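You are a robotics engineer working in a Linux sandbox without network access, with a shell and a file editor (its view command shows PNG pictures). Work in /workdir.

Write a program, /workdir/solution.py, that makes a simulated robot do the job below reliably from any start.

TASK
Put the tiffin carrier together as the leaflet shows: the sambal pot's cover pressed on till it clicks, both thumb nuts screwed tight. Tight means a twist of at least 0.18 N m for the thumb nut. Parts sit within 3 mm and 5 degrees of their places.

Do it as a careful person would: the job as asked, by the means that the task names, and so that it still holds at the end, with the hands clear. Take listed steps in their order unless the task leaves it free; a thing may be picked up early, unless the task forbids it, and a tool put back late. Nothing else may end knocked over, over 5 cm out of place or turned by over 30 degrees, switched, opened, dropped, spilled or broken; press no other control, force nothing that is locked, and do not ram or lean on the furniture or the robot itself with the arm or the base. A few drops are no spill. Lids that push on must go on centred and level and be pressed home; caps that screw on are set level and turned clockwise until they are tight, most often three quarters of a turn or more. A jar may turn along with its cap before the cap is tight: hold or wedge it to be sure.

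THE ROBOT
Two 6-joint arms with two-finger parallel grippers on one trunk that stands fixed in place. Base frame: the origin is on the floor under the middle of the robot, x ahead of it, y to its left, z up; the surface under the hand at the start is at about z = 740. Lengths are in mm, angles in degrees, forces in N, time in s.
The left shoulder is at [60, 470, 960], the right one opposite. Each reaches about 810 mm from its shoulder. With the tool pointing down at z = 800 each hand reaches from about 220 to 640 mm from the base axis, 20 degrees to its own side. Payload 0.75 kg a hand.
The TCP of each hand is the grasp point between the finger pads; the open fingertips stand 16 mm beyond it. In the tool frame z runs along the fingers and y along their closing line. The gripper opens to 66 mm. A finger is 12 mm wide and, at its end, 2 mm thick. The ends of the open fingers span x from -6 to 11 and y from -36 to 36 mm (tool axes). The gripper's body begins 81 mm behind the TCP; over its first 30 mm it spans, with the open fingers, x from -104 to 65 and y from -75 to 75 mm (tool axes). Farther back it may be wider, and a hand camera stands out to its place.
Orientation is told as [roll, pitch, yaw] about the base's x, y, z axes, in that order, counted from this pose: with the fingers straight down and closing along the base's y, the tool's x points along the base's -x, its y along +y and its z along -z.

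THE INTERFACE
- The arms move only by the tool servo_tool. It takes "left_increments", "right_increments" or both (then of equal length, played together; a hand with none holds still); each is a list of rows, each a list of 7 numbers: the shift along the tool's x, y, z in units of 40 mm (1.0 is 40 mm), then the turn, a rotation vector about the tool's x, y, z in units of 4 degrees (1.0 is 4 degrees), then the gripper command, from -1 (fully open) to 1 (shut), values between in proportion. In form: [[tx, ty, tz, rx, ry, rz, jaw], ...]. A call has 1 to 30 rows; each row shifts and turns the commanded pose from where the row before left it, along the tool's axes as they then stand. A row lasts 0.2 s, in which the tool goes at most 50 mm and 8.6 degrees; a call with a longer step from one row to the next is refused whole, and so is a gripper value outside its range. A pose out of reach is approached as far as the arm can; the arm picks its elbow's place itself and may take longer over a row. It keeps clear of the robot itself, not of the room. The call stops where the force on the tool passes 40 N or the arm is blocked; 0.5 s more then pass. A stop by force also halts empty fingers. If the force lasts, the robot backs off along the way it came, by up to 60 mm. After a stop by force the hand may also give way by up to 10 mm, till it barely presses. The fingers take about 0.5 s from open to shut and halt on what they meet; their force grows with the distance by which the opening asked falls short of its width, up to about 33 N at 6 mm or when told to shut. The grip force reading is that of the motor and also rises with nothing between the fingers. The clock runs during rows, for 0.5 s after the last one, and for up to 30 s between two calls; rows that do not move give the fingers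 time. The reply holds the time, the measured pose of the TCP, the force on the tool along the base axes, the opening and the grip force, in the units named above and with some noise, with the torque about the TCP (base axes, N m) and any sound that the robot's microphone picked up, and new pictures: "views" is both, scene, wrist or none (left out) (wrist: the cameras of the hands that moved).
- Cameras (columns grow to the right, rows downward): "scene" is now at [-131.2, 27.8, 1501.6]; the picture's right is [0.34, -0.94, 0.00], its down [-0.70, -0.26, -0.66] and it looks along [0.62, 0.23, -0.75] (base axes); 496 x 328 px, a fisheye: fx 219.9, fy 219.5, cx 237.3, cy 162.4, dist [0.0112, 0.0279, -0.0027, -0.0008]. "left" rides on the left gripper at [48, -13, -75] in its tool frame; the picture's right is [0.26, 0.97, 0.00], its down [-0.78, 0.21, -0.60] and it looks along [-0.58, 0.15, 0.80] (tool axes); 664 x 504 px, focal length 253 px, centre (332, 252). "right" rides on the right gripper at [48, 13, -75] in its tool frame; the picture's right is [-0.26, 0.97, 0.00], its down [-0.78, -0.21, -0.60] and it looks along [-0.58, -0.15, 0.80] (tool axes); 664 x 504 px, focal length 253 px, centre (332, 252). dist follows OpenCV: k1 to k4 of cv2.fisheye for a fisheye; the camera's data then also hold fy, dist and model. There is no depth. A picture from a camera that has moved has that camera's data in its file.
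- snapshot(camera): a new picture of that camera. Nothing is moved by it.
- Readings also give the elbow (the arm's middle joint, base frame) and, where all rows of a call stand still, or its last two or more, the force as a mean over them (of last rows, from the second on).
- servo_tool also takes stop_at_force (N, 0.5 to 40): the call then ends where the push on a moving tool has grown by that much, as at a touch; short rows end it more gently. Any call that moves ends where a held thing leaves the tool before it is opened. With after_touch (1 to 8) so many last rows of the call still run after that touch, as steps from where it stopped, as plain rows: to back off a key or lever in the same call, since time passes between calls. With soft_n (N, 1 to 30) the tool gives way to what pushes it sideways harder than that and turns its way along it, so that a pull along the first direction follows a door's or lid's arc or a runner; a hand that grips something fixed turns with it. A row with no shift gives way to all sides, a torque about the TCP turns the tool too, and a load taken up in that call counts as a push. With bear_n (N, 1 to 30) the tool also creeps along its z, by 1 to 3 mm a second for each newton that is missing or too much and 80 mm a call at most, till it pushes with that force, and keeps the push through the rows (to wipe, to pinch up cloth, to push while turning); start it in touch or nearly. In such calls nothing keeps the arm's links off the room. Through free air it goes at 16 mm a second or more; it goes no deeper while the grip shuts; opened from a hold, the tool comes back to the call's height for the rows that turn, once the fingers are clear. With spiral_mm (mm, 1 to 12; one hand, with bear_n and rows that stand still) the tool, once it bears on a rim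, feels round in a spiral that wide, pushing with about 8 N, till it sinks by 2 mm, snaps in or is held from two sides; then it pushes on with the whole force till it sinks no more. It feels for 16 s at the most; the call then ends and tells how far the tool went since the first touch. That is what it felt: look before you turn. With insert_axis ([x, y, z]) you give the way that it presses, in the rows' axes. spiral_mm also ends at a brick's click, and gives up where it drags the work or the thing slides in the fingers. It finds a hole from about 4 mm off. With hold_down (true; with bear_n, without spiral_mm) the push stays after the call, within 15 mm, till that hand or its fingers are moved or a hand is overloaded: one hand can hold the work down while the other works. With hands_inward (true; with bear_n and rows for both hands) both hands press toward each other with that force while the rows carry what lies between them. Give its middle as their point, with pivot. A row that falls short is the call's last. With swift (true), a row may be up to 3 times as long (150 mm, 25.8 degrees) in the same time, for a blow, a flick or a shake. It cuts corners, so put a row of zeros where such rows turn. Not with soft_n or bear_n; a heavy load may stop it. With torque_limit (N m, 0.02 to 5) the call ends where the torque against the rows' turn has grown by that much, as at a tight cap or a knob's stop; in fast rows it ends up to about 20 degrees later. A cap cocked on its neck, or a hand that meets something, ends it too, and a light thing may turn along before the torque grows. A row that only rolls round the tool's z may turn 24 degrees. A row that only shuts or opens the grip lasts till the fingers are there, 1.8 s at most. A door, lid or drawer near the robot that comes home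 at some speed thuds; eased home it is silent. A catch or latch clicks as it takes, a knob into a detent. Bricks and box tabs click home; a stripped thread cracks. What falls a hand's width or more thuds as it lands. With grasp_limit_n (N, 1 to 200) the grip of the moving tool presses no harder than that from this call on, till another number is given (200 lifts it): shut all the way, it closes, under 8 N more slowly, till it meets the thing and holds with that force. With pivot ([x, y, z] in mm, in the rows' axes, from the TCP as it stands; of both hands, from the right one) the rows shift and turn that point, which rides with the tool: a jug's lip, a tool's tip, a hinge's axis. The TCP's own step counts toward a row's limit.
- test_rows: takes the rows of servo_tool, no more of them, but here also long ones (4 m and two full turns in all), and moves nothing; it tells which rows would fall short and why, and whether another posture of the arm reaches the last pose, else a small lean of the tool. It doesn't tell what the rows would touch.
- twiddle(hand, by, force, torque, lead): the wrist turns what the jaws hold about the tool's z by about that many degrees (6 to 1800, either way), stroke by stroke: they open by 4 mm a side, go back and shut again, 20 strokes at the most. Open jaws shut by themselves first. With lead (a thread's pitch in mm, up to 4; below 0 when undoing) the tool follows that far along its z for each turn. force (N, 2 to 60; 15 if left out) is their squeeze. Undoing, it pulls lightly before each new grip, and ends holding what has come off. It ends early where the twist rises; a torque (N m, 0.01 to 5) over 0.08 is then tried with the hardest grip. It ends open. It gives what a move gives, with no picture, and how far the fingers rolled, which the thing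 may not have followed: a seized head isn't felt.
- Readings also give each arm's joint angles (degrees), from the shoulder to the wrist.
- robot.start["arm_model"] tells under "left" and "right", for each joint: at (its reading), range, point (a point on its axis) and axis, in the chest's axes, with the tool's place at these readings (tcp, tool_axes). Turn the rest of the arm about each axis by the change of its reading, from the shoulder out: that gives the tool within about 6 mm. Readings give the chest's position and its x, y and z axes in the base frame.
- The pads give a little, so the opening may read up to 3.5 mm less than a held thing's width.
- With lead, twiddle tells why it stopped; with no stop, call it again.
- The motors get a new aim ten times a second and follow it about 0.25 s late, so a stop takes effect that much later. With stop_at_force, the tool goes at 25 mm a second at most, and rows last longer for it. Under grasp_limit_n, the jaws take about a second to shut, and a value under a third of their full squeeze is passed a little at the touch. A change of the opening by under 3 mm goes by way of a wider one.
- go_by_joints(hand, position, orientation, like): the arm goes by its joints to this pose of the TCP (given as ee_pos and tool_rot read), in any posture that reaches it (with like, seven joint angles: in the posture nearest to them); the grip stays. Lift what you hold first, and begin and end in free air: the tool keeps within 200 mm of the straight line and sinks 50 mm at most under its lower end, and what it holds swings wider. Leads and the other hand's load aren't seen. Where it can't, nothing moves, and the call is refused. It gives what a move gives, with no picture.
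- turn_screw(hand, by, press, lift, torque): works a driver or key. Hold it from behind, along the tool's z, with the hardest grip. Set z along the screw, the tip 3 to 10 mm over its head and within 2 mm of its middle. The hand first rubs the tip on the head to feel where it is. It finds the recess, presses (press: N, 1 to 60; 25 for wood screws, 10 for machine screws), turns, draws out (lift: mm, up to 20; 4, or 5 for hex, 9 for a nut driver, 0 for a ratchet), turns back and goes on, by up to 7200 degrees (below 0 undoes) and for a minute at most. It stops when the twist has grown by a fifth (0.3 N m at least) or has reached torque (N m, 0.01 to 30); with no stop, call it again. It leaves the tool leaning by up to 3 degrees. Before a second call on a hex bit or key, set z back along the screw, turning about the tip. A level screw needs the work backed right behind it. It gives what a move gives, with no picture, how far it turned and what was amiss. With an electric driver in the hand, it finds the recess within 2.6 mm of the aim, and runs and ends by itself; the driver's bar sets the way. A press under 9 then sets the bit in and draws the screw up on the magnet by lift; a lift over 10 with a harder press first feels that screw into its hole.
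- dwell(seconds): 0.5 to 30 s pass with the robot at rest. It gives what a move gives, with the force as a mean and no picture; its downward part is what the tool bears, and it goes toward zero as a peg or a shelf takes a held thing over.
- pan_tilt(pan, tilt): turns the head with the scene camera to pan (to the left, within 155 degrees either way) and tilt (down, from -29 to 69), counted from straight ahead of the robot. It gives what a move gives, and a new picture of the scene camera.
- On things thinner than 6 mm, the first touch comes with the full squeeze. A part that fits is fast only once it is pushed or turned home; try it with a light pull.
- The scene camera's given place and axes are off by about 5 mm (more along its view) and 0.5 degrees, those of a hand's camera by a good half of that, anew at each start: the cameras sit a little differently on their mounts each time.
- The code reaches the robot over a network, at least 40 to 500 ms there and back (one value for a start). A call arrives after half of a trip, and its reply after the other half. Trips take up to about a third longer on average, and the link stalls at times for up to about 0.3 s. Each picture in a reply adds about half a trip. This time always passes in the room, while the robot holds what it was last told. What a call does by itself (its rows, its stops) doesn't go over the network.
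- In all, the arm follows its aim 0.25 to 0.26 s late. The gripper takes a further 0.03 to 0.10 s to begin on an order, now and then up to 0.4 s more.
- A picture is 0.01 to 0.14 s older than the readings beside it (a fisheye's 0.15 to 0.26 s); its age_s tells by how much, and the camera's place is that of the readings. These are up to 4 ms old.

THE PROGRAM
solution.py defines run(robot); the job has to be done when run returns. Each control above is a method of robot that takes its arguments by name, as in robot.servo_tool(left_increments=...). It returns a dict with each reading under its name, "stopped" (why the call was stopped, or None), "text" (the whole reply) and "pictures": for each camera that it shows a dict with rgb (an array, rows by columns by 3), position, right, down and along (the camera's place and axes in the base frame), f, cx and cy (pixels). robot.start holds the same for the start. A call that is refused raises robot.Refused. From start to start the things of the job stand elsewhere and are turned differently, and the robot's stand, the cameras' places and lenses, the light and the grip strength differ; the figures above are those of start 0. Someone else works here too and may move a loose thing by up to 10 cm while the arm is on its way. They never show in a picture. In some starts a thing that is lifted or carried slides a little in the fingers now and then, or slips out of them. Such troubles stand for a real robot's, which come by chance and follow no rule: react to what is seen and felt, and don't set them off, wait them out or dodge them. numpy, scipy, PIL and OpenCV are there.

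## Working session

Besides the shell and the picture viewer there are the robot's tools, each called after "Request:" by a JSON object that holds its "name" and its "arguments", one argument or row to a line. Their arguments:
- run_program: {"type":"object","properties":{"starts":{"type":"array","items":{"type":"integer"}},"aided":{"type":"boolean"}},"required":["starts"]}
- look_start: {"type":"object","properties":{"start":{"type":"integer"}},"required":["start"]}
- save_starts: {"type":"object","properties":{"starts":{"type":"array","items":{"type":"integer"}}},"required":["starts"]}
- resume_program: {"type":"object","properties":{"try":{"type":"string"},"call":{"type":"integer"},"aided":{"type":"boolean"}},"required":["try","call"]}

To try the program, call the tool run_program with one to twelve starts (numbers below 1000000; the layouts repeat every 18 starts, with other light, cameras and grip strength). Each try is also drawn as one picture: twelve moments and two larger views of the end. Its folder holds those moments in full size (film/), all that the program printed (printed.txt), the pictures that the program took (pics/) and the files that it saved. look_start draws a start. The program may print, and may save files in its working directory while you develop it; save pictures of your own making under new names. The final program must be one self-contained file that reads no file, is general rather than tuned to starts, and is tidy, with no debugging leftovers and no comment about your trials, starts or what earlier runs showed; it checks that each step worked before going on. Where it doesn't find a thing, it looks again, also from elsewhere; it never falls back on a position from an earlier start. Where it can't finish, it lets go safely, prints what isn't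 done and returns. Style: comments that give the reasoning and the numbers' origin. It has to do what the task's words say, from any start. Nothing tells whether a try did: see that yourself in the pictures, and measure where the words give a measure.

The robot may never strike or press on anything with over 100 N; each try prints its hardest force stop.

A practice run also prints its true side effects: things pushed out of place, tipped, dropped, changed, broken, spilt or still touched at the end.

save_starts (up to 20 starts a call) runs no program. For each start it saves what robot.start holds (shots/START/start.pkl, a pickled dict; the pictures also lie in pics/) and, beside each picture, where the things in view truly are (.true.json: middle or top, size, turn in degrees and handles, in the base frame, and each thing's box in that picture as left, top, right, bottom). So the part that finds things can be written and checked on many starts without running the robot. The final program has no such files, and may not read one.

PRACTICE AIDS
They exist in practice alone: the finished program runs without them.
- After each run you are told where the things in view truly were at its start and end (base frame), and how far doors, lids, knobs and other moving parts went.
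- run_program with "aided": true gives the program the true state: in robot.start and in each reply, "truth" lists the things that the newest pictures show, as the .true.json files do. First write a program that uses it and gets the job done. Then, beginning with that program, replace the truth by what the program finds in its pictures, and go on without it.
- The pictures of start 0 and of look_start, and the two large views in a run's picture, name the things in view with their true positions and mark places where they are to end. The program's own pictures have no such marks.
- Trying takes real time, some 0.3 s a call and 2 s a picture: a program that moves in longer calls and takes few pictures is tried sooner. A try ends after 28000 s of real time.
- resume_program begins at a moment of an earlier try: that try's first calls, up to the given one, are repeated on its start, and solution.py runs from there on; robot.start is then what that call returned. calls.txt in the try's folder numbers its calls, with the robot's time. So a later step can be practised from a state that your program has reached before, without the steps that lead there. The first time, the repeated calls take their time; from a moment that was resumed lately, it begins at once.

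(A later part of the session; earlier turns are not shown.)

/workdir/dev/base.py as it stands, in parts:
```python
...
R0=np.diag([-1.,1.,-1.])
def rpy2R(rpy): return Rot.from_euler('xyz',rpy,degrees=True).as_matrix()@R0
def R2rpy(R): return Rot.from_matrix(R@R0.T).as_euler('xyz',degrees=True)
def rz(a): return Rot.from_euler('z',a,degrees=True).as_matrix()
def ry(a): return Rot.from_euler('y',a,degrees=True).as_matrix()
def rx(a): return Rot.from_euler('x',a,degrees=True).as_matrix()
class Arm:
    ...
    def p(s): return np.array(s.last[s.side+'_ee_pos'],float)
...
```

Request:
{"name": "run_program", "arguments": {
  "starts": [4],
  "aided": true
}}

```text
start 4: the program ran to its end; ended at 26 s after 31 calls; force stops 0; side effects: none; picture: runs/003_start4/film.png
truly, at the start (base frame, mm): tiffin frame middle [431.0, -37.0, 824.0], turned -75.0 degrees; green tiffin tier middle [364.0, 316.0, 769.0], turned -82.0 degrees; yellow tiffin tier middle [507.0, 315.0, 769.0], turned 100.0 degrees; pink tiffin tier middle [403.0, -237.0, 769.0], turned 178.0 degrees; tier divider middle [386.0, 178.0, 762.0], turned -82.0 degrees; sambal pot middle [485.0, 166.0, 759.0], turned 35.0 degrees; tiffin lid middle [438.0, -416.0, 757.0], turned 70.0 degrees; tiffin handle middle [604.0, -440.0, 769.0], turned 137.0 degrees; sambal pot cover middle [581.0, -197.0, 750.0], turned 160.0 degrees; thumb nut middle [329.0, 130.0, 752.0], turned 94.0 degrees; thumb nut middle [323.0, -106.0, 748.0], turned 155.0 degrees; black lid tray middle [456.0, -324.0, 745.0], turned -92.0 degrees; tiffin leaflet middle [731.0, -53.0, 873.0], turned -91.0 degrees; black tier tray middle [445.0, 267.0, 747.0], turned -82.0 degrees
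truly, at the end (base frame, mm): tiffin frame middle [431.0, -37.0, 824.0], turned -75.0 degrees; green tiffin tier middle [364.0, 316.0, 769.0], turned -82.0 degrees; yellow tiffin tier middle [507.0, 315.0, 769.0], turned 100.0 degrees; pink tiffin tier middle [403.0, -237.0, 769.0], turned 178.0 degrees; tier divider middle [386.0, 178.0, 762.0], turned -82.0 degrees; sambal pot middle [485.0, 166.0, 759.0], turned 35.0 degrees; tiffin lid middle [438.0, -416.0, 757.0], turned 70.0 degrees; tiffin handle middle [604.0, -440.0, 769.0], turned 137.0 degrees; sambal pot cover middle [581.0, -197.0, 750.0], turned 160.0 degrees; thumb nut middle [329.0, 130.0, 752.0], turned 94.0 degrees; thumb nut middle [323.0, -106.0, 748.0], turned 155.0 degrees; tiffin leaflet middle [731.0, -53.0, 873.0], turned -91.0 degrees; black lid tray middle [456.0, -324.0, 745.0], turned -92.0 degrees; black tier tray middle [445.0, 267.0, 747.0], turned -82.0 degrees
ht_joint angles: [42.1, 14.0, 0.0, 86.0, 0.0, 81.6, 41.8]
right_elbow: [156.9, -382.9, 1237.0]
left joints allow a turn about the tool's z of: [200.0, -140.0]
chest position: [-0.0, -0.0, 960.1]
chest axes: [[1.0, 0.0, 0.0], [0.0, 1.0, 0.0], [0.0, 0.0, 1.0]]
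head pan, tilt: [10.9, 31.2]
[ 329.4  326.5 1047.2] [-0.2  0.5  0. ]
[ 329.4  326.6 1046.9] [-0.2  0.5  0. ]
[ 329.3  326.6 1046.8] [-0.2  0.5  0. ]
x1mm [ 329.3  326.7 1046.8] [-0.2  0.5  0. ]
x1mm [ 328.6  326.9 1047.8] [-0.3  0.3  0. ]
x1mm [ 328.1  327.2 1047.8] [-0.3  0.3  0. ]
x1mm [ 327.   327.9 1048.6] [-0.3  0.3  0. ]
x1mm [ 326.5  328.2 1048.5] [-0.3  0.3  0. ]
x1mm [ 325.5  328.8 1048.4] [-0.2  0.4  0. ]
z1mm [ 324.3  329.  1048.4] [-0.3  0.2  0. ]
z1mm [ 323.8  329.5 1048.4] [-0.3  0.4  0. ]
z1mm [ 323.4  329.7 1048.5] [-0.2  0.6  0. ]
z1mm [ 322.7  330.  1048.7] [-0.1  0.7  0. ]
z1mm [ 322.   330.2 1048.5] [0.  0.9 0. ]
z1mm [ 322.   330.3 1050. ] [0.  0.9 0. ]
go right [ 480  -40 1000] [  0. -20.   0.] -> [479.7 -43.8 997.7] [  0.  -19.6  -0.4] [-9.7, -12.6, -4.5] 16.2
go right [ 560  -40 1010] [  0. -30.   0.] -> [ 501.6  -39.4 1000. ] [  0.  -23.2   0.1] [-2.4, -3.0, 0.3] 17.3
go right [ 600   60 1010] [  0. -30.   0.] -> [ 501.6  -39.4 1000.1] [  0.  -23.2   0.1] [-2.4, -3.1, 0.9] 18.2
go right [ 600 -150 1010] [  0. -30.   0.] -> [ 603.1 -149.3  999.4] [ -0.6 -28.8   0.1] [10.3, 7.9, 0.3] 20.1
go right [ 620 -130  960] [  0. -30.   0.] -> [ 622.  -133.   974.2] [  0.5 -30.9   0. ] [-14.0, -11.6, -2.8] 21.2
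go right [ 620 -130  880] [  0. -30.   0.] -> [ 625.7 -128.7  884. ] [  0.8 -30.8  -0.5] [0.7, 1.0, 2.6] 22.7
go right [ 600 -130 1000] [  0. -30.   0.] -> [ 596.2 -131.1  974.6] [ -1.4 -28.4   0.3] [0.9, 1.0, -4.3] 24.2
taken dict_keys(['stopped', 'text', 'taken', 'truth', 'pictures'])
t: 25.5
left_ee_pos: [322.8, 330.2, 1052.1]
left_tool_rot: [-0.2, 0.6, 0.1]
left_wrist_force: [1.0, -0.7, -1.7]
left_ft_torque: [0.09, -0.04, 0.04]
left_grip_width: 66.0
left_finger_force: 0.1
left_joint angles: [27.7, -11.3, 0.0, 104.0, 0.5, 87.8, 27.7]
left_elbow: [60.1, 470.0, 1266.0]
right_ee_pos: [595.8, -131.1, 975.4]
right_tool_rot: [-1.4, -28.3, 0.3]
right_wrist_force: [0.3, 0.1, -4.1]
right_ft_torque: [0.05, -0.09, -0.1]
right_grip_width: 66.0
right_finger_force: 0.1
right_joint angles: [37.9, 47.2, 0.0, 36.9, -18.7, 74.4, 39.5]
right_elbow: [266.0, -310.0, 1120.0]
chest position: [-0.0, -0.0, 960.1]
chest axes: [[1.0, 0.0, 0.0], [0.0, 1.0, 0.0], [0.0, 0.0, 1.0]]
head pan, tilt: [0.0, 40.0]
```

```bash
cd /workdir; ls -R runs/003_start4; cat runs/003_start4/printed.txt | cut -c1-600; cat runs/003_start4/calls.txt | cut -c1-250
```

```text
runs/003_start4:
calls.txt
film
film.png
log.pkl
pics
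printed.txt
solution.py

runs/003_start4/film:
00_0s.png
01_6s.png
02_6s.png
03_11s.png
04_11s.png
05_16s.png
06_16s.png
07_21s.png
08_21s.png
09_26s.png
10_26s.png
11_26s.png

runs/003_start4/pics:
000_left.json
000_left.png
000_right.json
000_right.png
000_scene.json
000_scene.png
021_right.json
021_right.png
023_right.json
023_right.png
025_right.json
025_right.png
027_right.json
027_right.png
029_right.json
029_right.png
032_right.json
032_right.png
034_right.json
034_right.png
035_scene.json
035_scene.png
/workdir/runs/003_start4 ['Refused', 'start']
dict_keys(['stopped', 'text', 't', 'left_ee_pos', 'left_tool_rot', 'left_wrist_force', 'left_ft_torque', 'left_grip_width', 'left_finger_force', 'left_joint angles', 'left_elbow', 'right_ee_pos', 'right_tool_rot', 'right_wrist_force', 'right_ft_torque', 'right_grip_width', 'right_finger_force', 'right_joint angles', 'right_elbow', 'chest position', 'chest axes', 'head pan, tilt', 'truth', 'pictures', 'arm_model'])
[{'name': 'tiffin frame', 'centre': [431.0, -37.0, 824.0], 'size': [160.0, 110.0, 169.0], 'yaw': -75.0, 'tilt': 0, 'foot_top_z': [740.0, 909.0]}, {'name': 'green tiffin tier', 'centre': [364.0, 316.0, 769.0], 'size': [157.0, 110.0, 51.0], 'yaw': -82.0, 'tilt': 0, 'foot_top_z': [744.0, 795.0]}, {'name': 'yellow tiffin tier', 'centre': [507.0, 315.0, 769.0], 'size': [157.0, 110.0, 51.0], 'yaw': 100.0, 'tilt': 0, 'foot_top_z': [744.0, 795.0]}, {'name': 'pink tiffin tier', 'centre': [403.0, -237.0, 769.0], 'size': [157.0, 110.0, 51.0], 'yaw': 178.0, 'tilt': 0, 'foot_top_z': [744.0, 795.0]}, {'name
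go left [ 330  330 1050] [0. 0. 0.] -> [ 329.3  326.  1047.5] [-0.2  0.4  0.1] [5.9, -3.7, 4.2] 2.4
t: 2.4
left_ee_pos: [329.3, 326.0, 1047.5]
left_tool_rot: [-0.2, 0.4, 0.1]
left_wrist_force: [5.9, -3.7, 4.2]
left_ft_torque: [0.11, 0.06, 0.06]
left_grip_width: 66.0
left_finger_force: 0.0
left_joint angles: [27.9, -9.9, 0.0, 103.5, 0.4, 86.8, 28.0]
left_elbow: [66.2, 467.0, 1265.9]
right_ee_pos: [372.0, -188.1, 985.1]
right_tool_rot: [-1.0, 1.1, 0.3]
right_wrist_force: [-3.6, -3.1, -1.5]
right_ft_torque: [0.04, -0.03, -0.02]
right_grip_width: 66.0
right_finger_force: 0.0
right_joint angles: [42.1, 14.0, 0.0, 86.0, 0.0, 81.6, 41.8]
right_elbow: [156.9, -382.9, 1237.0]
left joints allow a turn about the tool's z of: [200.0, -140.0]
chest position: [-0.0, -0.0, 960.1]
chest axes: [[1.0, 0.0, 0.0], [0.0, 1.0, 0.0], [0.0, 0.0, 1.0]]
head pan, tilt: [10.9, 31.2]
[ 329.4  326.5 1047.2] [-0.2  0.5  0. ]
[ 329.4  326.6 1046.9] [-0.2  0.5  0. ]
[ 329.3  326.6 1046.8] [-0.2  0.5  0. ]
x1mm [ 329.3  326.7 1046.8] [-0.2  0.5  0. ]
x1mm [ 328.6  326.9 1047.8] [-0.3  0.3  0. ]
x1mm [ 328.1  327.2 1047.8] [-0.3  0.3  0. ]
x1mm [ 327.   327.9 1048.6] [-0.3  0.3  0. ]
x1mm [ 326.5  328.2 1048.5] [-0.3  0.3  0. ]
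x1mm [ 325.5  328.8 1048.4] [-0.2  0.4  0. ]
z1mm [ 324.3  329.  1048.4] [-0.3  0.2  0. ]
z1mm [ 323.8  329.5 1048.4] [-0.3  0.4  0. ]
z1mm [ 323.4  329.7 1048.5] [-0.2  0.6  0. ]
z1mm [ 322.7  330.  1048.7] [-0.1  0.7  0. ]
z1mm [ 322.   330.2 1048.5] [0.  0.9 0. ]
z1mm [ 322.   330.3 1050. ] [0.  0.9 0. ]
go right [ 480  -40 1000] [  0. -20.   0.] -> [479.7 -43.8 997.7] [  0.  -19.6  -0.4] [-9.7, -12.6, -4.5] 16.2
go right [ 560  -40 1010] [  0. -30.   0.] -> [ 501.6  -39.4 1000. ] [  0.  -23.2   0.1] [-2.4, -3.0, 0.3] 17.3
go right [ 600   60 1010] [  0. -30.   0.] -> [ 501.6  -39.4 1000.1] [  0.  -23.2   0.1] [-2.4, -3.1, 0.9] 18.2
go right [ 600 -150 1010] [  0. -30.   0.] -> [ 603.1 -149.3  999.4] [ -0.6 -28.8   0.1] [10.3, 7.9, 0.3] 20.1
go right [ 620 -130  960] [  0. -30.   0.] -> [ 622.  -133.   974.2] [  0.5 -30.9   0. ] [-14.0, -11.6, -2.8] 21.2
go right [ 620 -130  880] [  0. -30.   0.] -> [ 625.7 -128.7  884. ] [  0.8 -30.8  -0.5] [0.7, 1.0, 2.6] 22.7
go right [ 600 -130 1000] [  0. -30.   0.] -> [ 596.2 -131.1  974.6] [ -1.4 -28.4   0.3] [0.9, 1.0, -4.3] 24.2
taken dict_keys(['stopped', 'text', 'taken', 'truth', 'pictures'])
t: 25.5
left_ee_pos: [322.8, 330.2, 1052.1]
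left_tool_rot: [-0.2, 0.6, 0.1]
left_wrist_force: [1.0, -0.7, -1.7]
left_ft_torque: [0.09, -0.04, 0.04]
left_grip_width: 66.0
left_finger_force: 0.1
left_joint angles: [27.7, -11.3, 0.0, 104.0, 0.5, 87.8, 27.7]
left_elbow: [60.1, 470.0, 1266.0]
right_ee_pos: [595.8, -131.1, 975.4]
right_tool_rot: [-1.4, -28.3, 0.3]
right_wrist_force: [0.3, 0.1, -4.1]
right_ft_torque: [0.05, -0.09, -0.1]
right_grip_width: 66.0
right_finger_force: 0.1
right_joint angles: [37.9, 47.2, 0.0, 36.9, -18.7, 74.4, 39.5]
right_elbow: [266.0, -310.0, 1120.0]
chest position: [-0.0, -0.0, 960.1]
chest axes: [[1.0, 0.0, 0.0], [0.0, 1.0, 0.0], [0.0, 0.0, 1.0]]
head pan, tilt: [0.0, 40.0]
1 2.4 s servo_tool
2 3.2 s servo_tool
3 4.0 s servo_tool
4 4.8 s servo_tool
5 5.6 s servo_tool
6 6.3 s servo_tool
7 7.1 s servo_tool
8 7.9 s servo_tool
9 8.7 s servo_tool
10 9.5 s servo_tool
11 10.3 s servo_tool
12 11.1 s servo_tool
13 11.8 s servo_tool
14 12.6 s servo_tool
15 13.4 s servo_tool
16 14.2 s servo_tool
17 16.2 s servo_tool
18 16.3 s snapshot
19 17.3 s servo_tool
20 17.4 s snapshot
21 18.2 s servo_tool
22 18.3 s snapshot
23 20.1 s servo_tool
24 20.1 s snapshot
25 21.2 s servo_tool
26 21.2 s snapshot
27 22.7 s servo_tool
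28 22.8 s snapshot
29 24.2 s servo_tool
30 24.3 s snapshot
31 25.5 s pan_tilt
```

View /workdir/runs/003_start4/film.png

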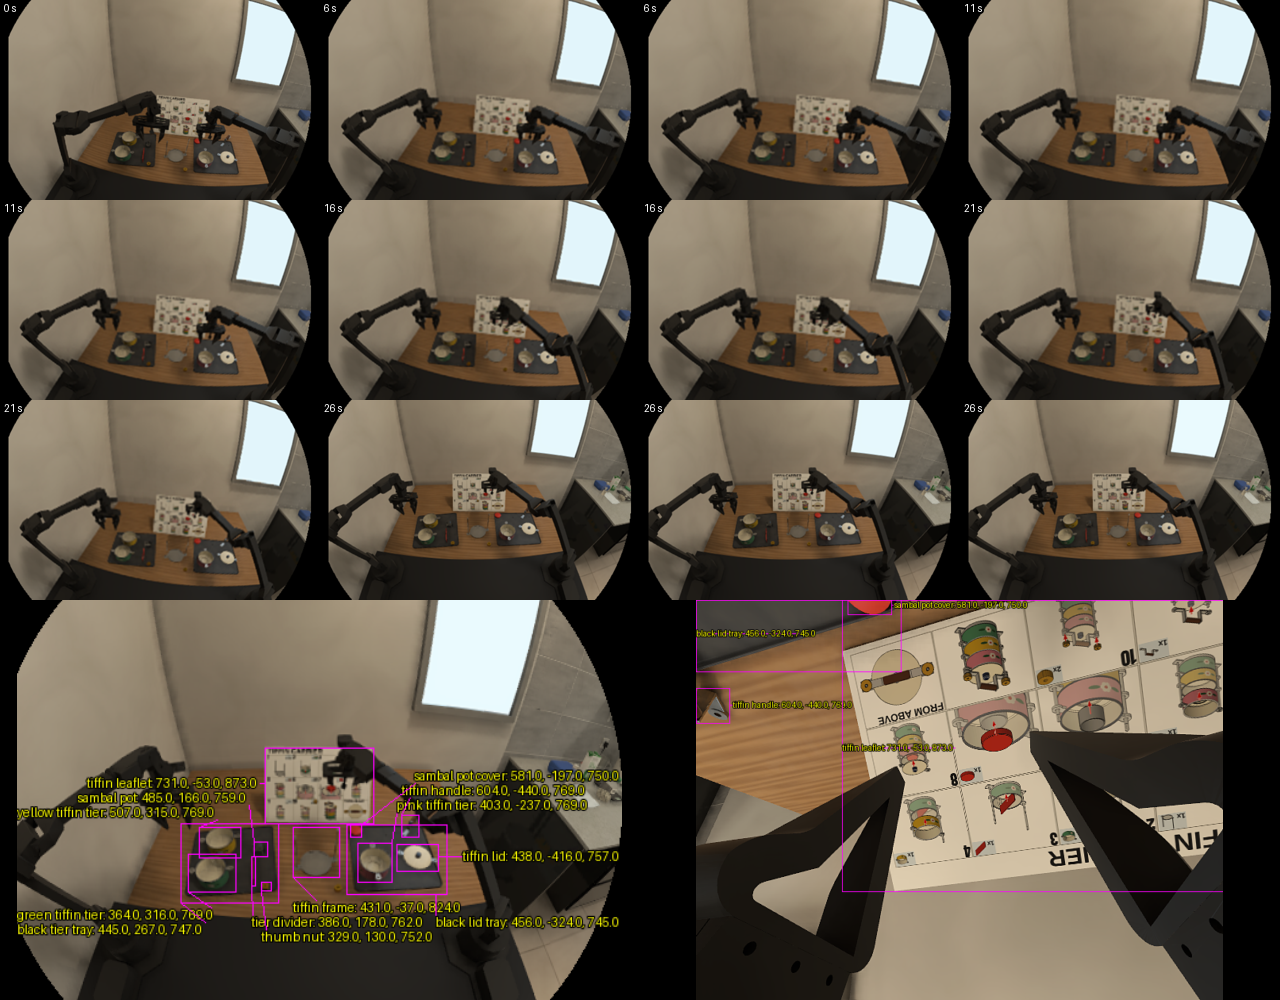

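```bash
cd /workdir; python3 -c "
from PIL import Image
W=Image.new('RGB',(1992,1512))
for i,s in enumerate(['023','027','029','032']):
    im=Image.open(f'runs/003_start4/pics/{s}_right.png').convert('RGB').rotate(180).resize((996,756),Image.LANCZOS)
    W.paste(im,((i%2)*996,(i//2)*756))
W.save('/tmp/m.png')
"
```

```text
(no output)
```

View /tmp/m.png

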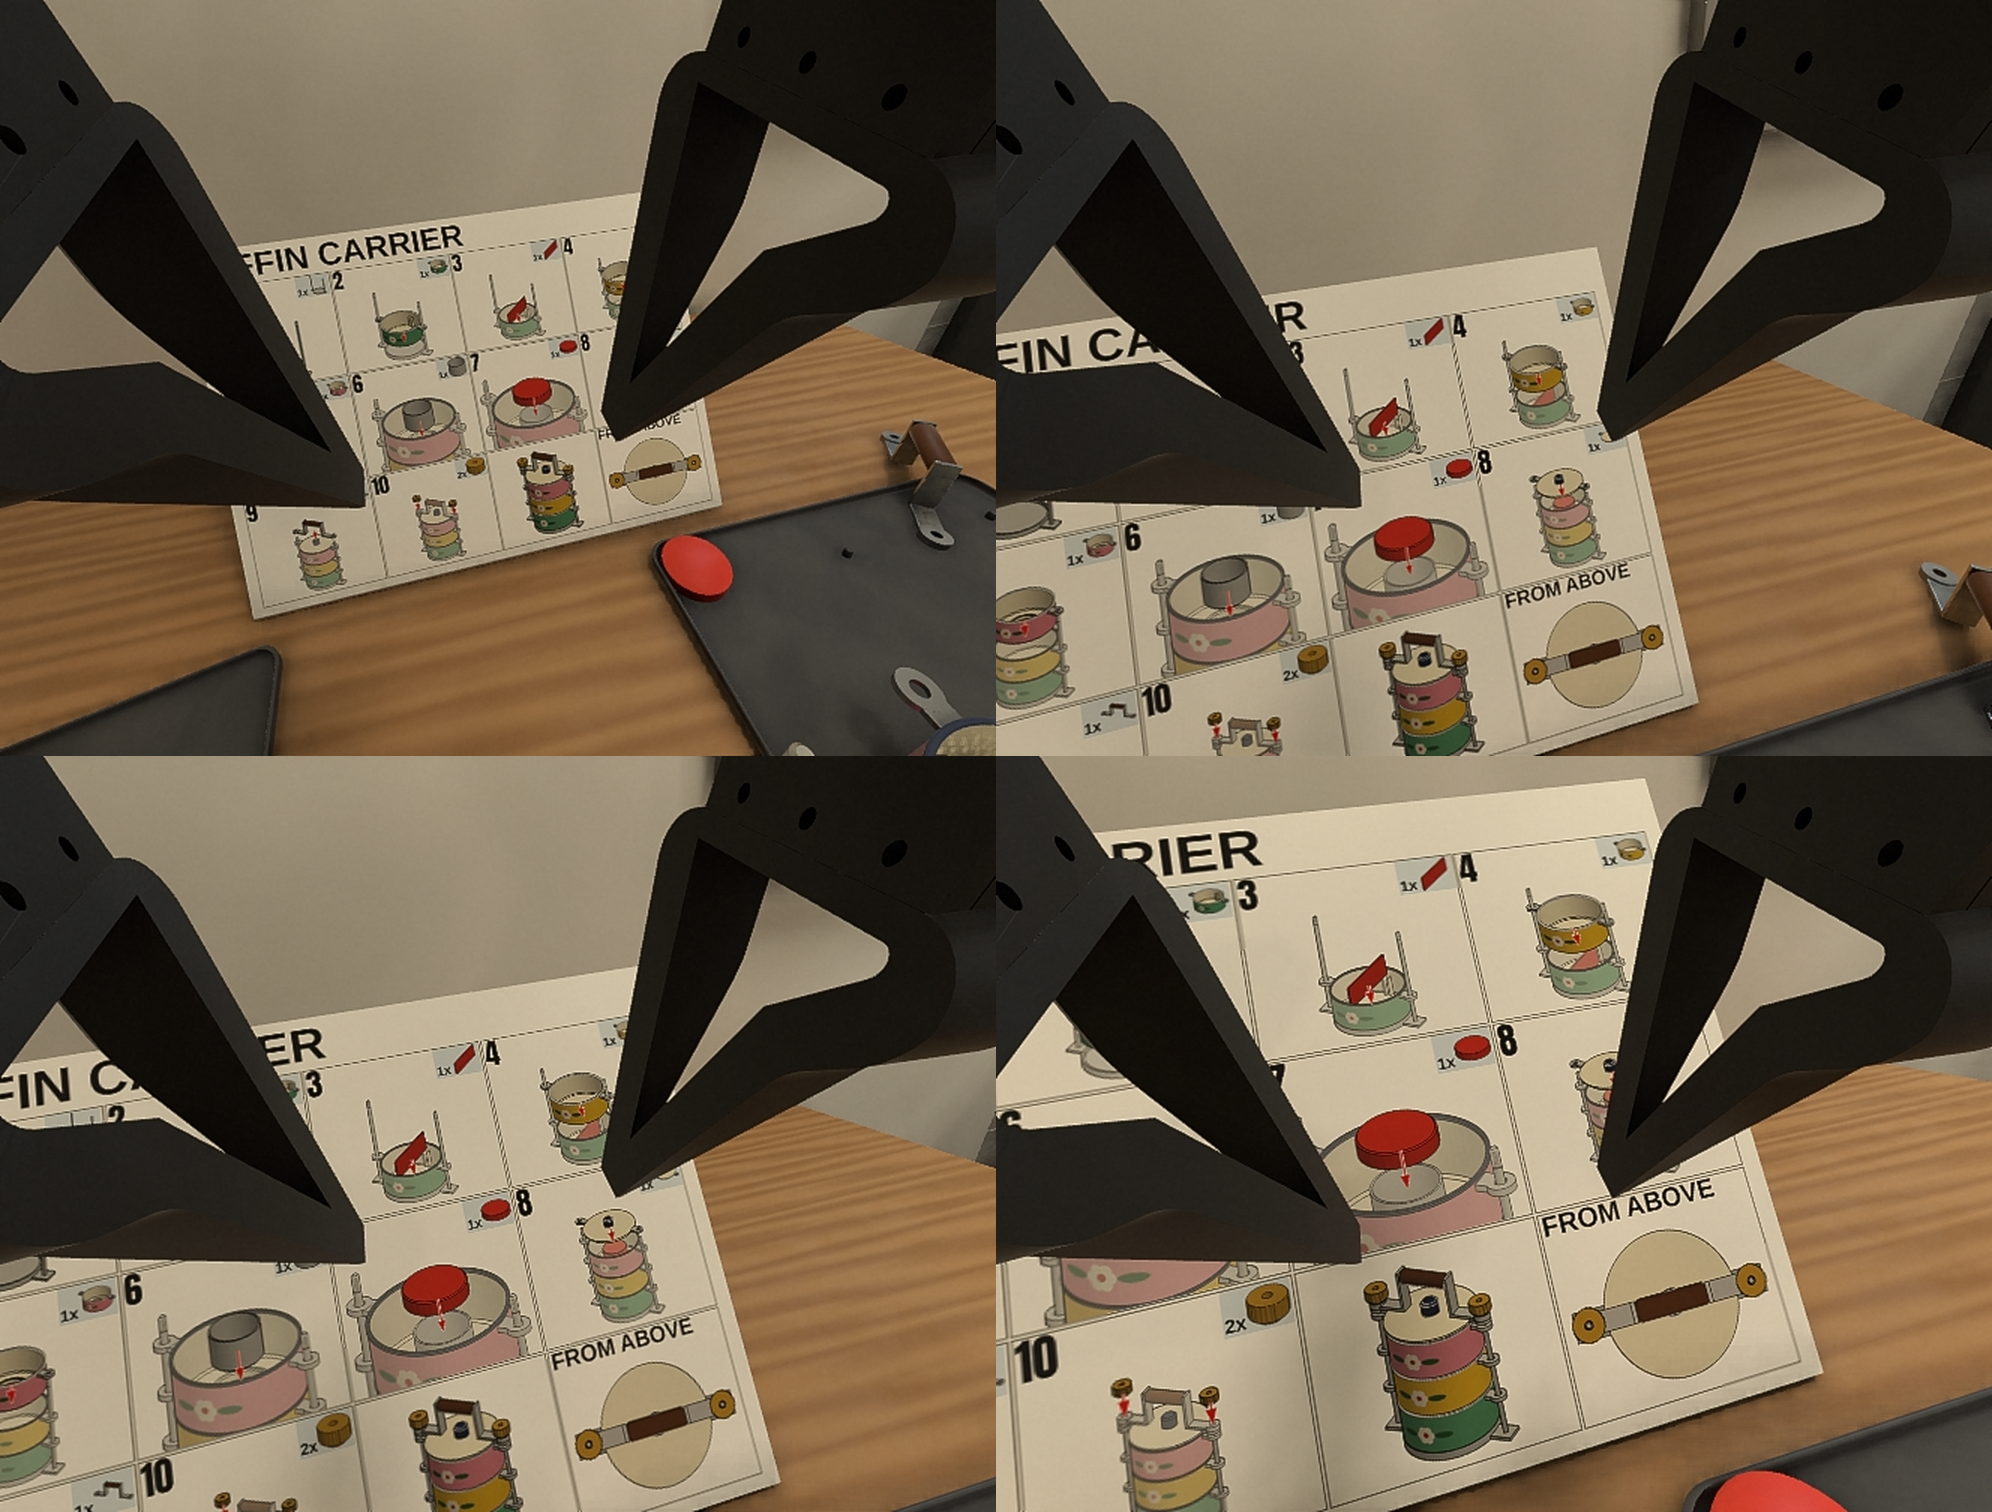

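```bash
cd /workdir; cat > dev/kin.py <<'E'
from base import *
J=[0,1,3,4,5,6]
def rod(a,t):
    K=np.array([[0,-a[2],a[1]],[a[2],0,-a[0]],[-a[1],a[0],0]]); return np.eye(3)+np.sin(t)*K+(1-np.cos(t))*K@K
def T_(R,p):
    T=np.eye(4); T[:3,:3]=R; T[:3,3]=p; return T
class Kin:
    def __init__(s,start,side):
        m=start['arm_model'][side]
        s.q0=np.array(m['at'])[J]; s.rng=np.array(m['range'])[J]
        s.pt=np.array(m['point'])[J]+np.array([0,0,960.]); s.ax=np.array(m['axis'])[J]; s.ax/=np.linalg.norm(s.ax,axis=1)[:,None]
        U,_,V=np.linalg.svd(np.array(m['tool_axes']).T)
        s.T0=T_(U@V,np.array(m['tcp'])+[0,0,960.])
    def fk(s,q,jac=False):
        T=np.eye(4); P=[];A=[]
        for i in range(6):
            P.append(T[:3,:3]@s.pt[i]+T[:3,3]); A.append(T[:3,:3]@s.ax[i])
            R=rod(s.ax[i],np.radians(q[i]-s.q0[i])); T=T@T_(R,s.pt[i]-R@s.pt[i])
        T=T@s.T0
        if jac:
            P=np.array(P);A=np.array(A)
            return T,np.vstack([np.cross(A,T[:3,3]-P).T,A.T]),P
        return T
    def ik(s,T,q):
        q=np.array(q,float)
        for it in range(60):
            F,Jm,_=s.fk(q,True)
            e=np.r_[T[:3,3]-F[:3,3],200*Rot.from_matrix(T[:3,:3]@F[:3,:3].T).as_rotvec()]
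            if np.linalg.norm(e)<1e-3: break
            Jm[3:]*=200
            d=np.linalg.solve(Jm.T@Jm+1e0*np.eye(6),Jm.T@e); d*=min(1,0.3/np.abs(d).max())
            q=np.clip(q+np.degrees(d),s.rng[:,0],s.rng[:,1])
        return q,np.linalg.norm(e)
E
cat > /tmp/t.py <<'E'
import sys; sys.path.insert(0,'/workdir/dev')
from kin import *
np.set_printoptions(precision=3)
for st in [0,4,9]:
  d=pickle.load(open(f'shots/{st}/start.pkl','rb'))
  for side in ['left','right']:
    k=Kin(d,side); T,Jm,P=k.fk([0,0,90,0,0,0],True); print(side); print(T[:3]); print(P); print(Jm[3:].T)
    if st==4 and side=='right':
        print(k.fk([37.9, 47.2, 36.9, -18.7, 74.4, 39.5]), R2rpy(k.fk([37.9, 47.2, 36.9, -18.7, 74.4, 39.5])[:3,:3]))
E
python3 /tmp/t.py
```

```text
left
[[   0.001    0.       1.     619.335]
 [  -0.001    1.      -0.     469.999]
 [  -1.      -0.001    0.001 1260.022]]
[[  60.     470.     912.   ]
 [  60.     470.     960.   ]
 [ 119.596  469.999 1259.971]
 [ 319.59   470.006 1259.965]
 [ 419.584  470.009 1260.012]
 [ 524.311  470.009 1259.983]]
[[ 0.  0. -1.]
 [ 0.  1.  0.]
 [ 0.  1. -0.]
 [-1.  0. -0.]
 [ 0.  1.  0.]
 [-1.  0. -0.]]
right
[[   0.001    0.       1.     619.316]
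 [   0.001    1.      -0.    -470.007]
 [  -1.       0.001    0.001 1260.084]]
[[  60.    -470.     911.9  ]
 [  60.    -470.     960.   ]
 [ 119.569 -470.024 1259.964]
 [ 319.592 -470.047 1260.067]
 [ 419.573 -470.015 1260.071]
 [ 524.398 -470.054 1260.002]]
[[ 0.  0.  1.]
 [ 0.  1.  0.]
 [ 0.  1. -0.]
 [ 1. -0.  0.]
 [ 0.  1.  0.]
 [ 1. -0. -0.]]
left
[[   0.001   -0.       1.     619.282]
 [  -0.001    1.       0.     470.006]
 [  -1.      -0.001    0.001 1260.233]]
[[  60.     470.     912.   ]
 [  60.     470.     960.   ]
 [ 119.569  469.979 1260.036]
 [ 319.498  470.046 1260.037]
 [ 419.531  469.987 1260.079]
 [ 524.358  470.016 1260.112]]
[[ 0.  0. -1.]
 [-0.  1.  0.]
 [-0.  1.  0.]
 [-1. -0. -0.]
 [-0.  1. -0.]
 [-1. -0. -0.]]
right
[[   0.001   -0.       1.     619.271]
 [   0.001    1.       0.    -469.93 ]
 [  -1.       0.001    0.001 1260.181]]
[[  60.    -470.     911.9  ]
 [  60.    -470.     960.   ]
 [ 119.585 -470.009 1260.004]
 [ 319.602 -469.978 1259.97 ]
 [ 419.523 -469.966 1260.039]
 [ 524.349 -469.931 1260.058]]
[[ 0.  0.  1.]
 [-0.  1.  0.]
 [-0.  1. -0.]
 [ 1.  0.  0.]
 [-0.  1. -0.]
 [ 1.  0. -0.]]
[[  -0.88     0.006    0.475  595.966]
 [  -0.005    1.      -0.022 -130.912]
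 [  -0.475   -0.022   -0.879  975.292]
 [   0.       0.       0.       1.   ]] [ -1.414 -28.391   0.345]
left
[[   0.001    0.       1.     619.306]
 [  -0.001    1.      -0.     469.916]
 [  -1.      -0.001    0.001 1260.075]]
[[  60.     470.     912.   ]
 [  60.     470.     960.   ]
 [ 119.536  470.066 1259.964]
 [ 319.502  470.008 1260.04 ]
 [ 419.554  469.988 1260.027]
 [ 524.283  469.989 1259.959]]
[[ 0.  0. -1.]
 [ 0.  1.  0.]
 [ 0.  1. -0.]
 [-1.  0. -0.]
 [ 0.  1. -0.]
 [-1.  0. -0.]]
right
[[   0.001   -0.       1.     619.236]
 [   0.001    1.       0.    -469.982]
 [  -1.       0.001    0.001 1260.209]]
[[  60.    -470.     911.9  ]
 [  60.    -470.     960.   ]
 [ 119.501 -469.995 1260.02 ]
 [ 319.543 -470.005 1260.016]
 [ 419.499 -470.004 1260.072]
 [ 524.218 -469.929 1260.134]]
[[ 0.  0.  1.]
 [-0.  1.  0.]
 [-0.  1.  0.]
 [ 1.  0.  0.]
 [-0.  1. -0.]
 [ 1.  0.  0.]]
```

```bash
cd /workdir; cat > dev/kin.py <<'E'
from base import *
def T_(R,p):
    T=np.eye(4); T[:3,:3]=R; T[:3,3]=p; return T
def inv(T): return T_(T[:3,:3].T,-T[:3,:3].T@T[:3,3])
SH={'left':np.array([60,470,960.]),'right':np.array([60,-470,960.])}
TOOL=np.array([[0,0,1.],[0,1,0],[-1,0,0]])
UP=np.hypot(59.55,300); UPA=np.degrees(np.arctan2(59.55,300)); FORE=300.; HAND=199.74
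LIM=np.array([[-175,175],[-104,70],[-88,88],[-175,175],[-105,126],[-175,175.]])
def fk(side,q,full=False):
    R1=rz(q[0]); R2=R1@ry(q[1]); e=SH[side]+R2@[59.55,0,300]; R3=R2@ry(q[2]); w=e+R3@[FORE,0,0]
    R4=R3@rx(q[3]); R5=R4@ry(q[4]); R6=R5@rx(q[5]); T=T_(R6@TOOL,w+R6@[HAND,0,0])
    if full: return T,np.array([SH[side],SH[side],e,w,w,w]),np.array([[0,0,1],R1[:,1],R1[:,1],R3[:,0],R4[:,1],R5[:,0]])
    return T
def ik(side,T):
    w=T[:3,3]-HAND*T[:3,2]-SH[side]; q1=np.degrees(np.arctan2(w[1],w[0])); r=np.hypot(w[0],w[1]); d=np.hypot(r,w[2])
    if d>UP+FORE-0.01: return None
    a=np.degrees(np.arccos((UP**2+d*d-FORE**2)/(2*UP*d))); el=np.degrees(np.arctan2(w[2],r))
    q2=90-el-a-UPA; g=np.degrees(np.arccos((UP**2+FORE**2-d*d)/(2*UP*FORE))); q3=90+UPA-g
    M=(rz(q1)@ry(q2+q3)).T@T[:3,:3]@TOOL.T
    q4,q5,q6=Rot.from_matrix(M).as_euler('XYX',degrees=True)
    return np.array([q1,q2,q3,q4,q5,q6])
def ok(q,m=2): return q is not None and np.all(q>LIM[:,0]+m) and np.all(q<LIM[:,1]-m)
def pose(r,side): return T_(rpy2R(r[side+'_tool_rot']),r[side+'_ee_pos'])
def campose(p): 
    U,_,V=np.linalg.svd(np.array([p['right'],p['down'],p['along']]).T); return T_(U@V,p['position'])
class Hand:
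    def __init__(s,robot,side):
        s.robot=robot; s.side=side; s.last=robot.start; s.jaw=-1; s.cmd=s.T.copy(); s.log=[]
        s.cam=inv(s.T)@campose(robot.start['pictures'][side]) if side in robot.start['pictures'] else None
    @property
    def T(s): return pose(s.last,s.side)
    def rows(s,A,B,step=30,turn=7):
        rv=Rot.from_matrix(A[:3,:3].T@B[:3,:3]).as_rotvec(degrees=True); d=B[:3,3]-A[:3,3]
        n=int(max(1,np.ceil(np.linalg.norm(d)/step),np.ceil(np.linalg.norm(rv)/turn)))
        out=[];R=A[:3,:3]
        for i in range(n):
            out.append([*(R.T@d/n/40),*(rv/n/4),s.jaw]); R=R@Rot.from_rotvec(rv/n,degrees=True).as_matrix()
        return [[float(v) for v in r] for r in out]
    def send(s,rows,**k):
        while rows:
            s.last=s.robot.servo_tool(**{s.side+'_increments':rows[:30]},**k); rows=rows[30:]
            if s.last['stopped']: print('STOP',s.last['stopped']); break
        s.log.append((s.cmd.copy(),{k:v for k,v in s.last.items() if k!='pictures'}))
        return s.last
    def go(s,*Ts,step=30,wait=0,**k):
        rows=[]
        for T in Ts: rows+=s.rows(s.cmd,T,step); s.cmd=T.copy()
        return s.send(rows+[[0,0,0,0,0,0,s.jaw]]*wait,**k)
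    def goq(s,q,wait=0):
        q0=ik(s.side,s.cmd); n=int(np.ceil(np.abs(q-q0).max()/5))
        return s.go(*[fk(s.side,q0+(q-q0)*i/n) for i in range(1,n+1)],step=45,wait=wait)
    def snap(s):
        r=s.robot.snapshot(camera=s.side); return r
E
cat > solution.py <<'E'
import sys; sys.path.insert(0,'/workdir/dev')
from kin import *
def run(robot):
    t0=time.time()
    H={s:Hand(robot,s) for s in ['left','right']}
    for s,h in H.items():
        print(ik(s,h.T),robot.start[s+'_joint angles']); print(h.cam)
        h.go(T_(R0,[330,330 if s=='left' else -330,1020]))
    tr={}
    for x in robot.start['truth']: tr.setdefault(x['name'],x)
    h=H['left']
    h.go(T_(R0,[450,150,1000])); q=ik('left',h.cmd)
    seq=[.15]*10+[-.15]*20+[.15]*15
    for d in seq:
        q=q+d; h.go(fk('left',q)); print('%.2f'%d,ik('left',h.T)-q,h.last['left_wrist_force'])
    print('time',time.time()-t0)
    shots=[]
    plan={'left':['green tiffin tier','yellow tiffin tier','tier divider','sambal pot','thumb nut','tiffin frame'],'right':['pink tiffin tier','tiffin lid','tiffin handle','sambal pot cover','tiffin frame']}
    for s,h in H.items():
        for name in plan[s]:
            c=np.array(tr[name]['centre']); az=np.degrees(np.arctan2(*(c-SH[s])[[1,0]]))
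            for dy,pitch,zt in [(0,0,850),(-80,-25,845),(80,-25,845),(0,-40,840)]:
                if 'frame' in name: zt+=110
                elif 'nut' in name or 'cover' in name: zt-=40
                R=rz(az+dy)@rpy2R([0,pitch,0]); ray=R@h.cam[:3,:3]@[0,-.36,1]
                cz=zt+(R@h.cam[:3,3])[2]; cp=c+ray*(cz-c[2])/ray[2]
                T=T_(R,cp-R@h.cam[:3,3]); q=ik(s,T)
                if not ok(q) or T[0,3]>640 or (T[:3,3]-R[:,2]*200)[0]>600 or (np.hypot(*(T[:2,3]-[431,-37]))<230 and T[2,3]<950): print('skip',name,dy,pitch); continue
                up=h.cmd.copy(); up[2,3]=max(up[2,3],950); Tu=T.copy(); Tu[2,3]=max(T[2,3],950)
                if not ok(ik(s,Tu)) or not ok(ik(s,up)): print('skip2'); continue
                h.go(up); h.goq(ik(s,Tu)); h.go(T,wait=3); r=h.snap()
                print(len(shots),s,name,dy,pitch,ik(s,h.T)-q)
                shots.append(dict(side=s,name=name,pic=r['pictures'][s],T=h.T,cmd=h.cmd.copy(),truth=r['truth']))
        up=h.cmd.copy(); up[2,3]=max(up[2,3],980); h.go(up)
        h.goq(ik(s,T_(R0,[330,330 if s=='left' else -330,1020])))
    print('time',time.time()-t0)
    pickle.dump(dict(shots=shots,log={s:h.log for s,h in H.items()}),open('log.pkl','wb'))
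E
```

```text
(no output)
```

Request:
{"name": "run_program", "arguments": {
  "starts": [4],
  "aided": true
}}

```text
start 4: the program ran to its end; ended at 225 s after 135 calls; force stops 0; side effects: none; picture: runs/004_start4/film.png
truly, at the start (base frame, mm): tiffin frame middle [431.0, -37.0, 824.0], turned -75.0 degrees; green tiffin tier middle [364.0, 316.0, 769.0], turned -82.0 degrees; yellow tiffin tier middle [507.0, 315.0, 769.0], turned 100.0 degrees; pink tiffin tier middle [403.0, -237.0, 769.0], turned 178.0 degrees; tier divider middle [386.0, 178.0, 762.0], turned -82.0 degrees; sambal pot middle [485.0, 166.0, 759.0], turned 35.0 degrees; tiffin lid middle [438.0, -416.0, 757.0], turned 70.0 degrees; tiffin handle middle [604.0, -440.0, 769.0], turned 137.0 degrees; sambal pot cover middle [581.0, -197.0, 750.0], turned 160.0 degrees; thumb nut middle [329.0, 130.0, 752.0], turned 94.0 degrees; thumb nut middle [323.0, -106.0, 748.0], turned 155.0 degrees; black lid tray middle [456.0, -324.0, 745.0], turned -92.0 degrees; tiffin leaflet middle [731.0, -53.0, 873.0], turned -91.0 degrees; black tier tray middle [445.0, 267.0, 747.0], turned -82.0 degrees
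truly, at the end (base frame, mm): tiffin frame middle [431.0, -37.0, 824.0], turned -75.0 degrees; green tiffin tier middle [364.0, 316.0, 769.0], turned -82.0 degrees; yellow tiffin tier middle [507.0, 315.0, 769.0], turned 100.0 degrees; pink tiffin tier middle [403.0, -237.0, 769.0], turned 178.0 degrees; tier divider middle [386.0, 178.0, 762.0], turned -82.0 degrees; sambal pot middle [485.0, 166.0, 759.0], turned 35.0 degrees; tiffin lid middle [438.0, -416.0, 757.0], turned 70.0 degrees; tiffin handle middle [604.0, -440.0, 769.0], turned 137.0 degrees; sambal pot cover middle [581.0, -197.0, 750.0], turned 160.0 degrees; thumb nut middle [329.0, 130.0, 752.0], turned 94.0 degrees; thumb nut middle [323.0, -106.0, 748.0], turned 155.0 degrees; black lid tray middle [456.0, -324.0, 745.0], turned -92.0 degrees; black tier tray middle [445.0, 267.0, 747.0], turned -82.0 degrees
7]
0.15 [-0.21 -0.09  0.11 -0.38 -0.02 -0.35] [-3.6, 2.2, -0.2]
0.15 [-0.03 -0.23 -0.04 -0.53 -0.17 -0.16] [-1.3, 0.5, 1.4]
0.15 [-0.15 -0.01 -0.28 -0.42  0.02 -0.18] [-4.9, 3.5, -0.2]
0.15 [-0.06 -0.18 -0.09 -0.55 -0.31 -0.18] [0.5, -1.6, 2.0]
0.15 [-0.19 -0.02 -0.22 -0.4   0.09 -0.2 ] [-6.2, 5.2, -1.0]
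0.15 [-0.23  0.03 -0.43 -0.53  0.09 -0.24] [-6.0, 4.9, -1.1]
0.15 [-0.11  0.   -0.38 -0.71 -0.02 -0.12] [-0.8, 1.3, 1.1]
0.15 [-0.11 -0.01 -0.35 -0.56  0.27 -0.  ] [-5.5, 3.4, -0.3]
0.15 [-0.1  -0.02  0.12 -0.67 -0.37 -0.08] [4.4, -4.9, 2.7]
time 32.230451345443726
0 left green tiffin tier 0 0 [-0.04 -0.15 -0.44 -0.52 -0.21  0.13]
1 left green tiffin tier -80 -25 [ 0.07 -0.24 -0.3  -0.84  0.41  0.53]
2 left green tiffin tier 80 -25 [-0.12 -0.83 -0.38 -0.97  0.18  0.71]
skip green tiffin tier 0 -40
3 left yellow tiffin tier 0 0 [-0.05 -0.23 -0.44 -0.78  0.37 -0.03]
4 left yellow tiffin tier -80 -25 [-0.01  0.23 -0.35 -0.84 -0.04  0.38]
5 left yellow tiffin tier 80 -25 [ 0.31  0.07 -1.05 -0.85 -0.02  0.95]
skip yellow tiffin tier 0 -40
skip tier divider 0 0
6 left tier divider -80 -25 [-0.13 -0.36 -0.6  -0.5   0.28  0.12]
skip tier divider 80 -25
skip tier divider 0 -40
skip sambal pot 0 0
7 left sambal pot -80 -25 [-0.29  0.25 -0.88 -0.42  0.25 -0.19]
skip sambal pot 80 -25
skip sambal pot 0 -40
skip thumb nut 0 0
skip thumb nut -80 -25
skip thumb nut 80 -25
skip thumb nut 0 -40
skip tiffin frame 0 0
skip tiffin frame -80 -25
skip tiffin frame 80 -25
8 left tiffin frame 0 -40 [ 0.17  0.84 -0.23 -0.1  -0.11  0.37]
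skip pink tiffin tier 0 0
skip pink tiffin tier -80 -25
skip pink tiffin tier 80 -25
skip pink tiffin tier 0 -40
9 right tiffin lid 0 0 [ 0.49 -0.53 -0.15  0.62 -0.02  0.05]
10 right tiffin lid -80 -25 [-0.26 -0.29 -0.6   0.66 -0.14 -0.66]
11 right tiffin lid 80 -25 [ 0.02 -0.14 -0.41  0.53  0.41 -0.19]
skip tiffin lid 0 -40
skip tiffin handle 0 0
12 right tiffin handle -80 -25 [-0.25  0.1  -0.73  0.93 -0.03 -0.61]
13 right tiffin handle 80 -25 [ 0.21  0.67 -1.52  0.71  0.88  0.22]
14 right tiffin handle 0 -40 [  0.08  -0.57  -0.36  14.37   0.73 -13.42]
skip sambal pot cover 0 0
skip sambal pot cover -80 -25
skip sambal pot cover 80 -25
skip sambal pot cover 0 -40
15 right tiffin frame 0 0 [-0.09 -0.19  0.27 -0.1   0.22 -0.19]
16 right tiffin frame -80 -25 [-0.22  0.03 -0.13 -0.    0.23 -0.6 ]
17 right tiffin frame 80 -25 [ 0.25  1.27 -0.52 -0.12  0.56  0.46]
18 right tiffin frame 0 -40 [-0.07  0.47 -0.54 -0.69  0.59  0.61]
time 179.14907026290894
```

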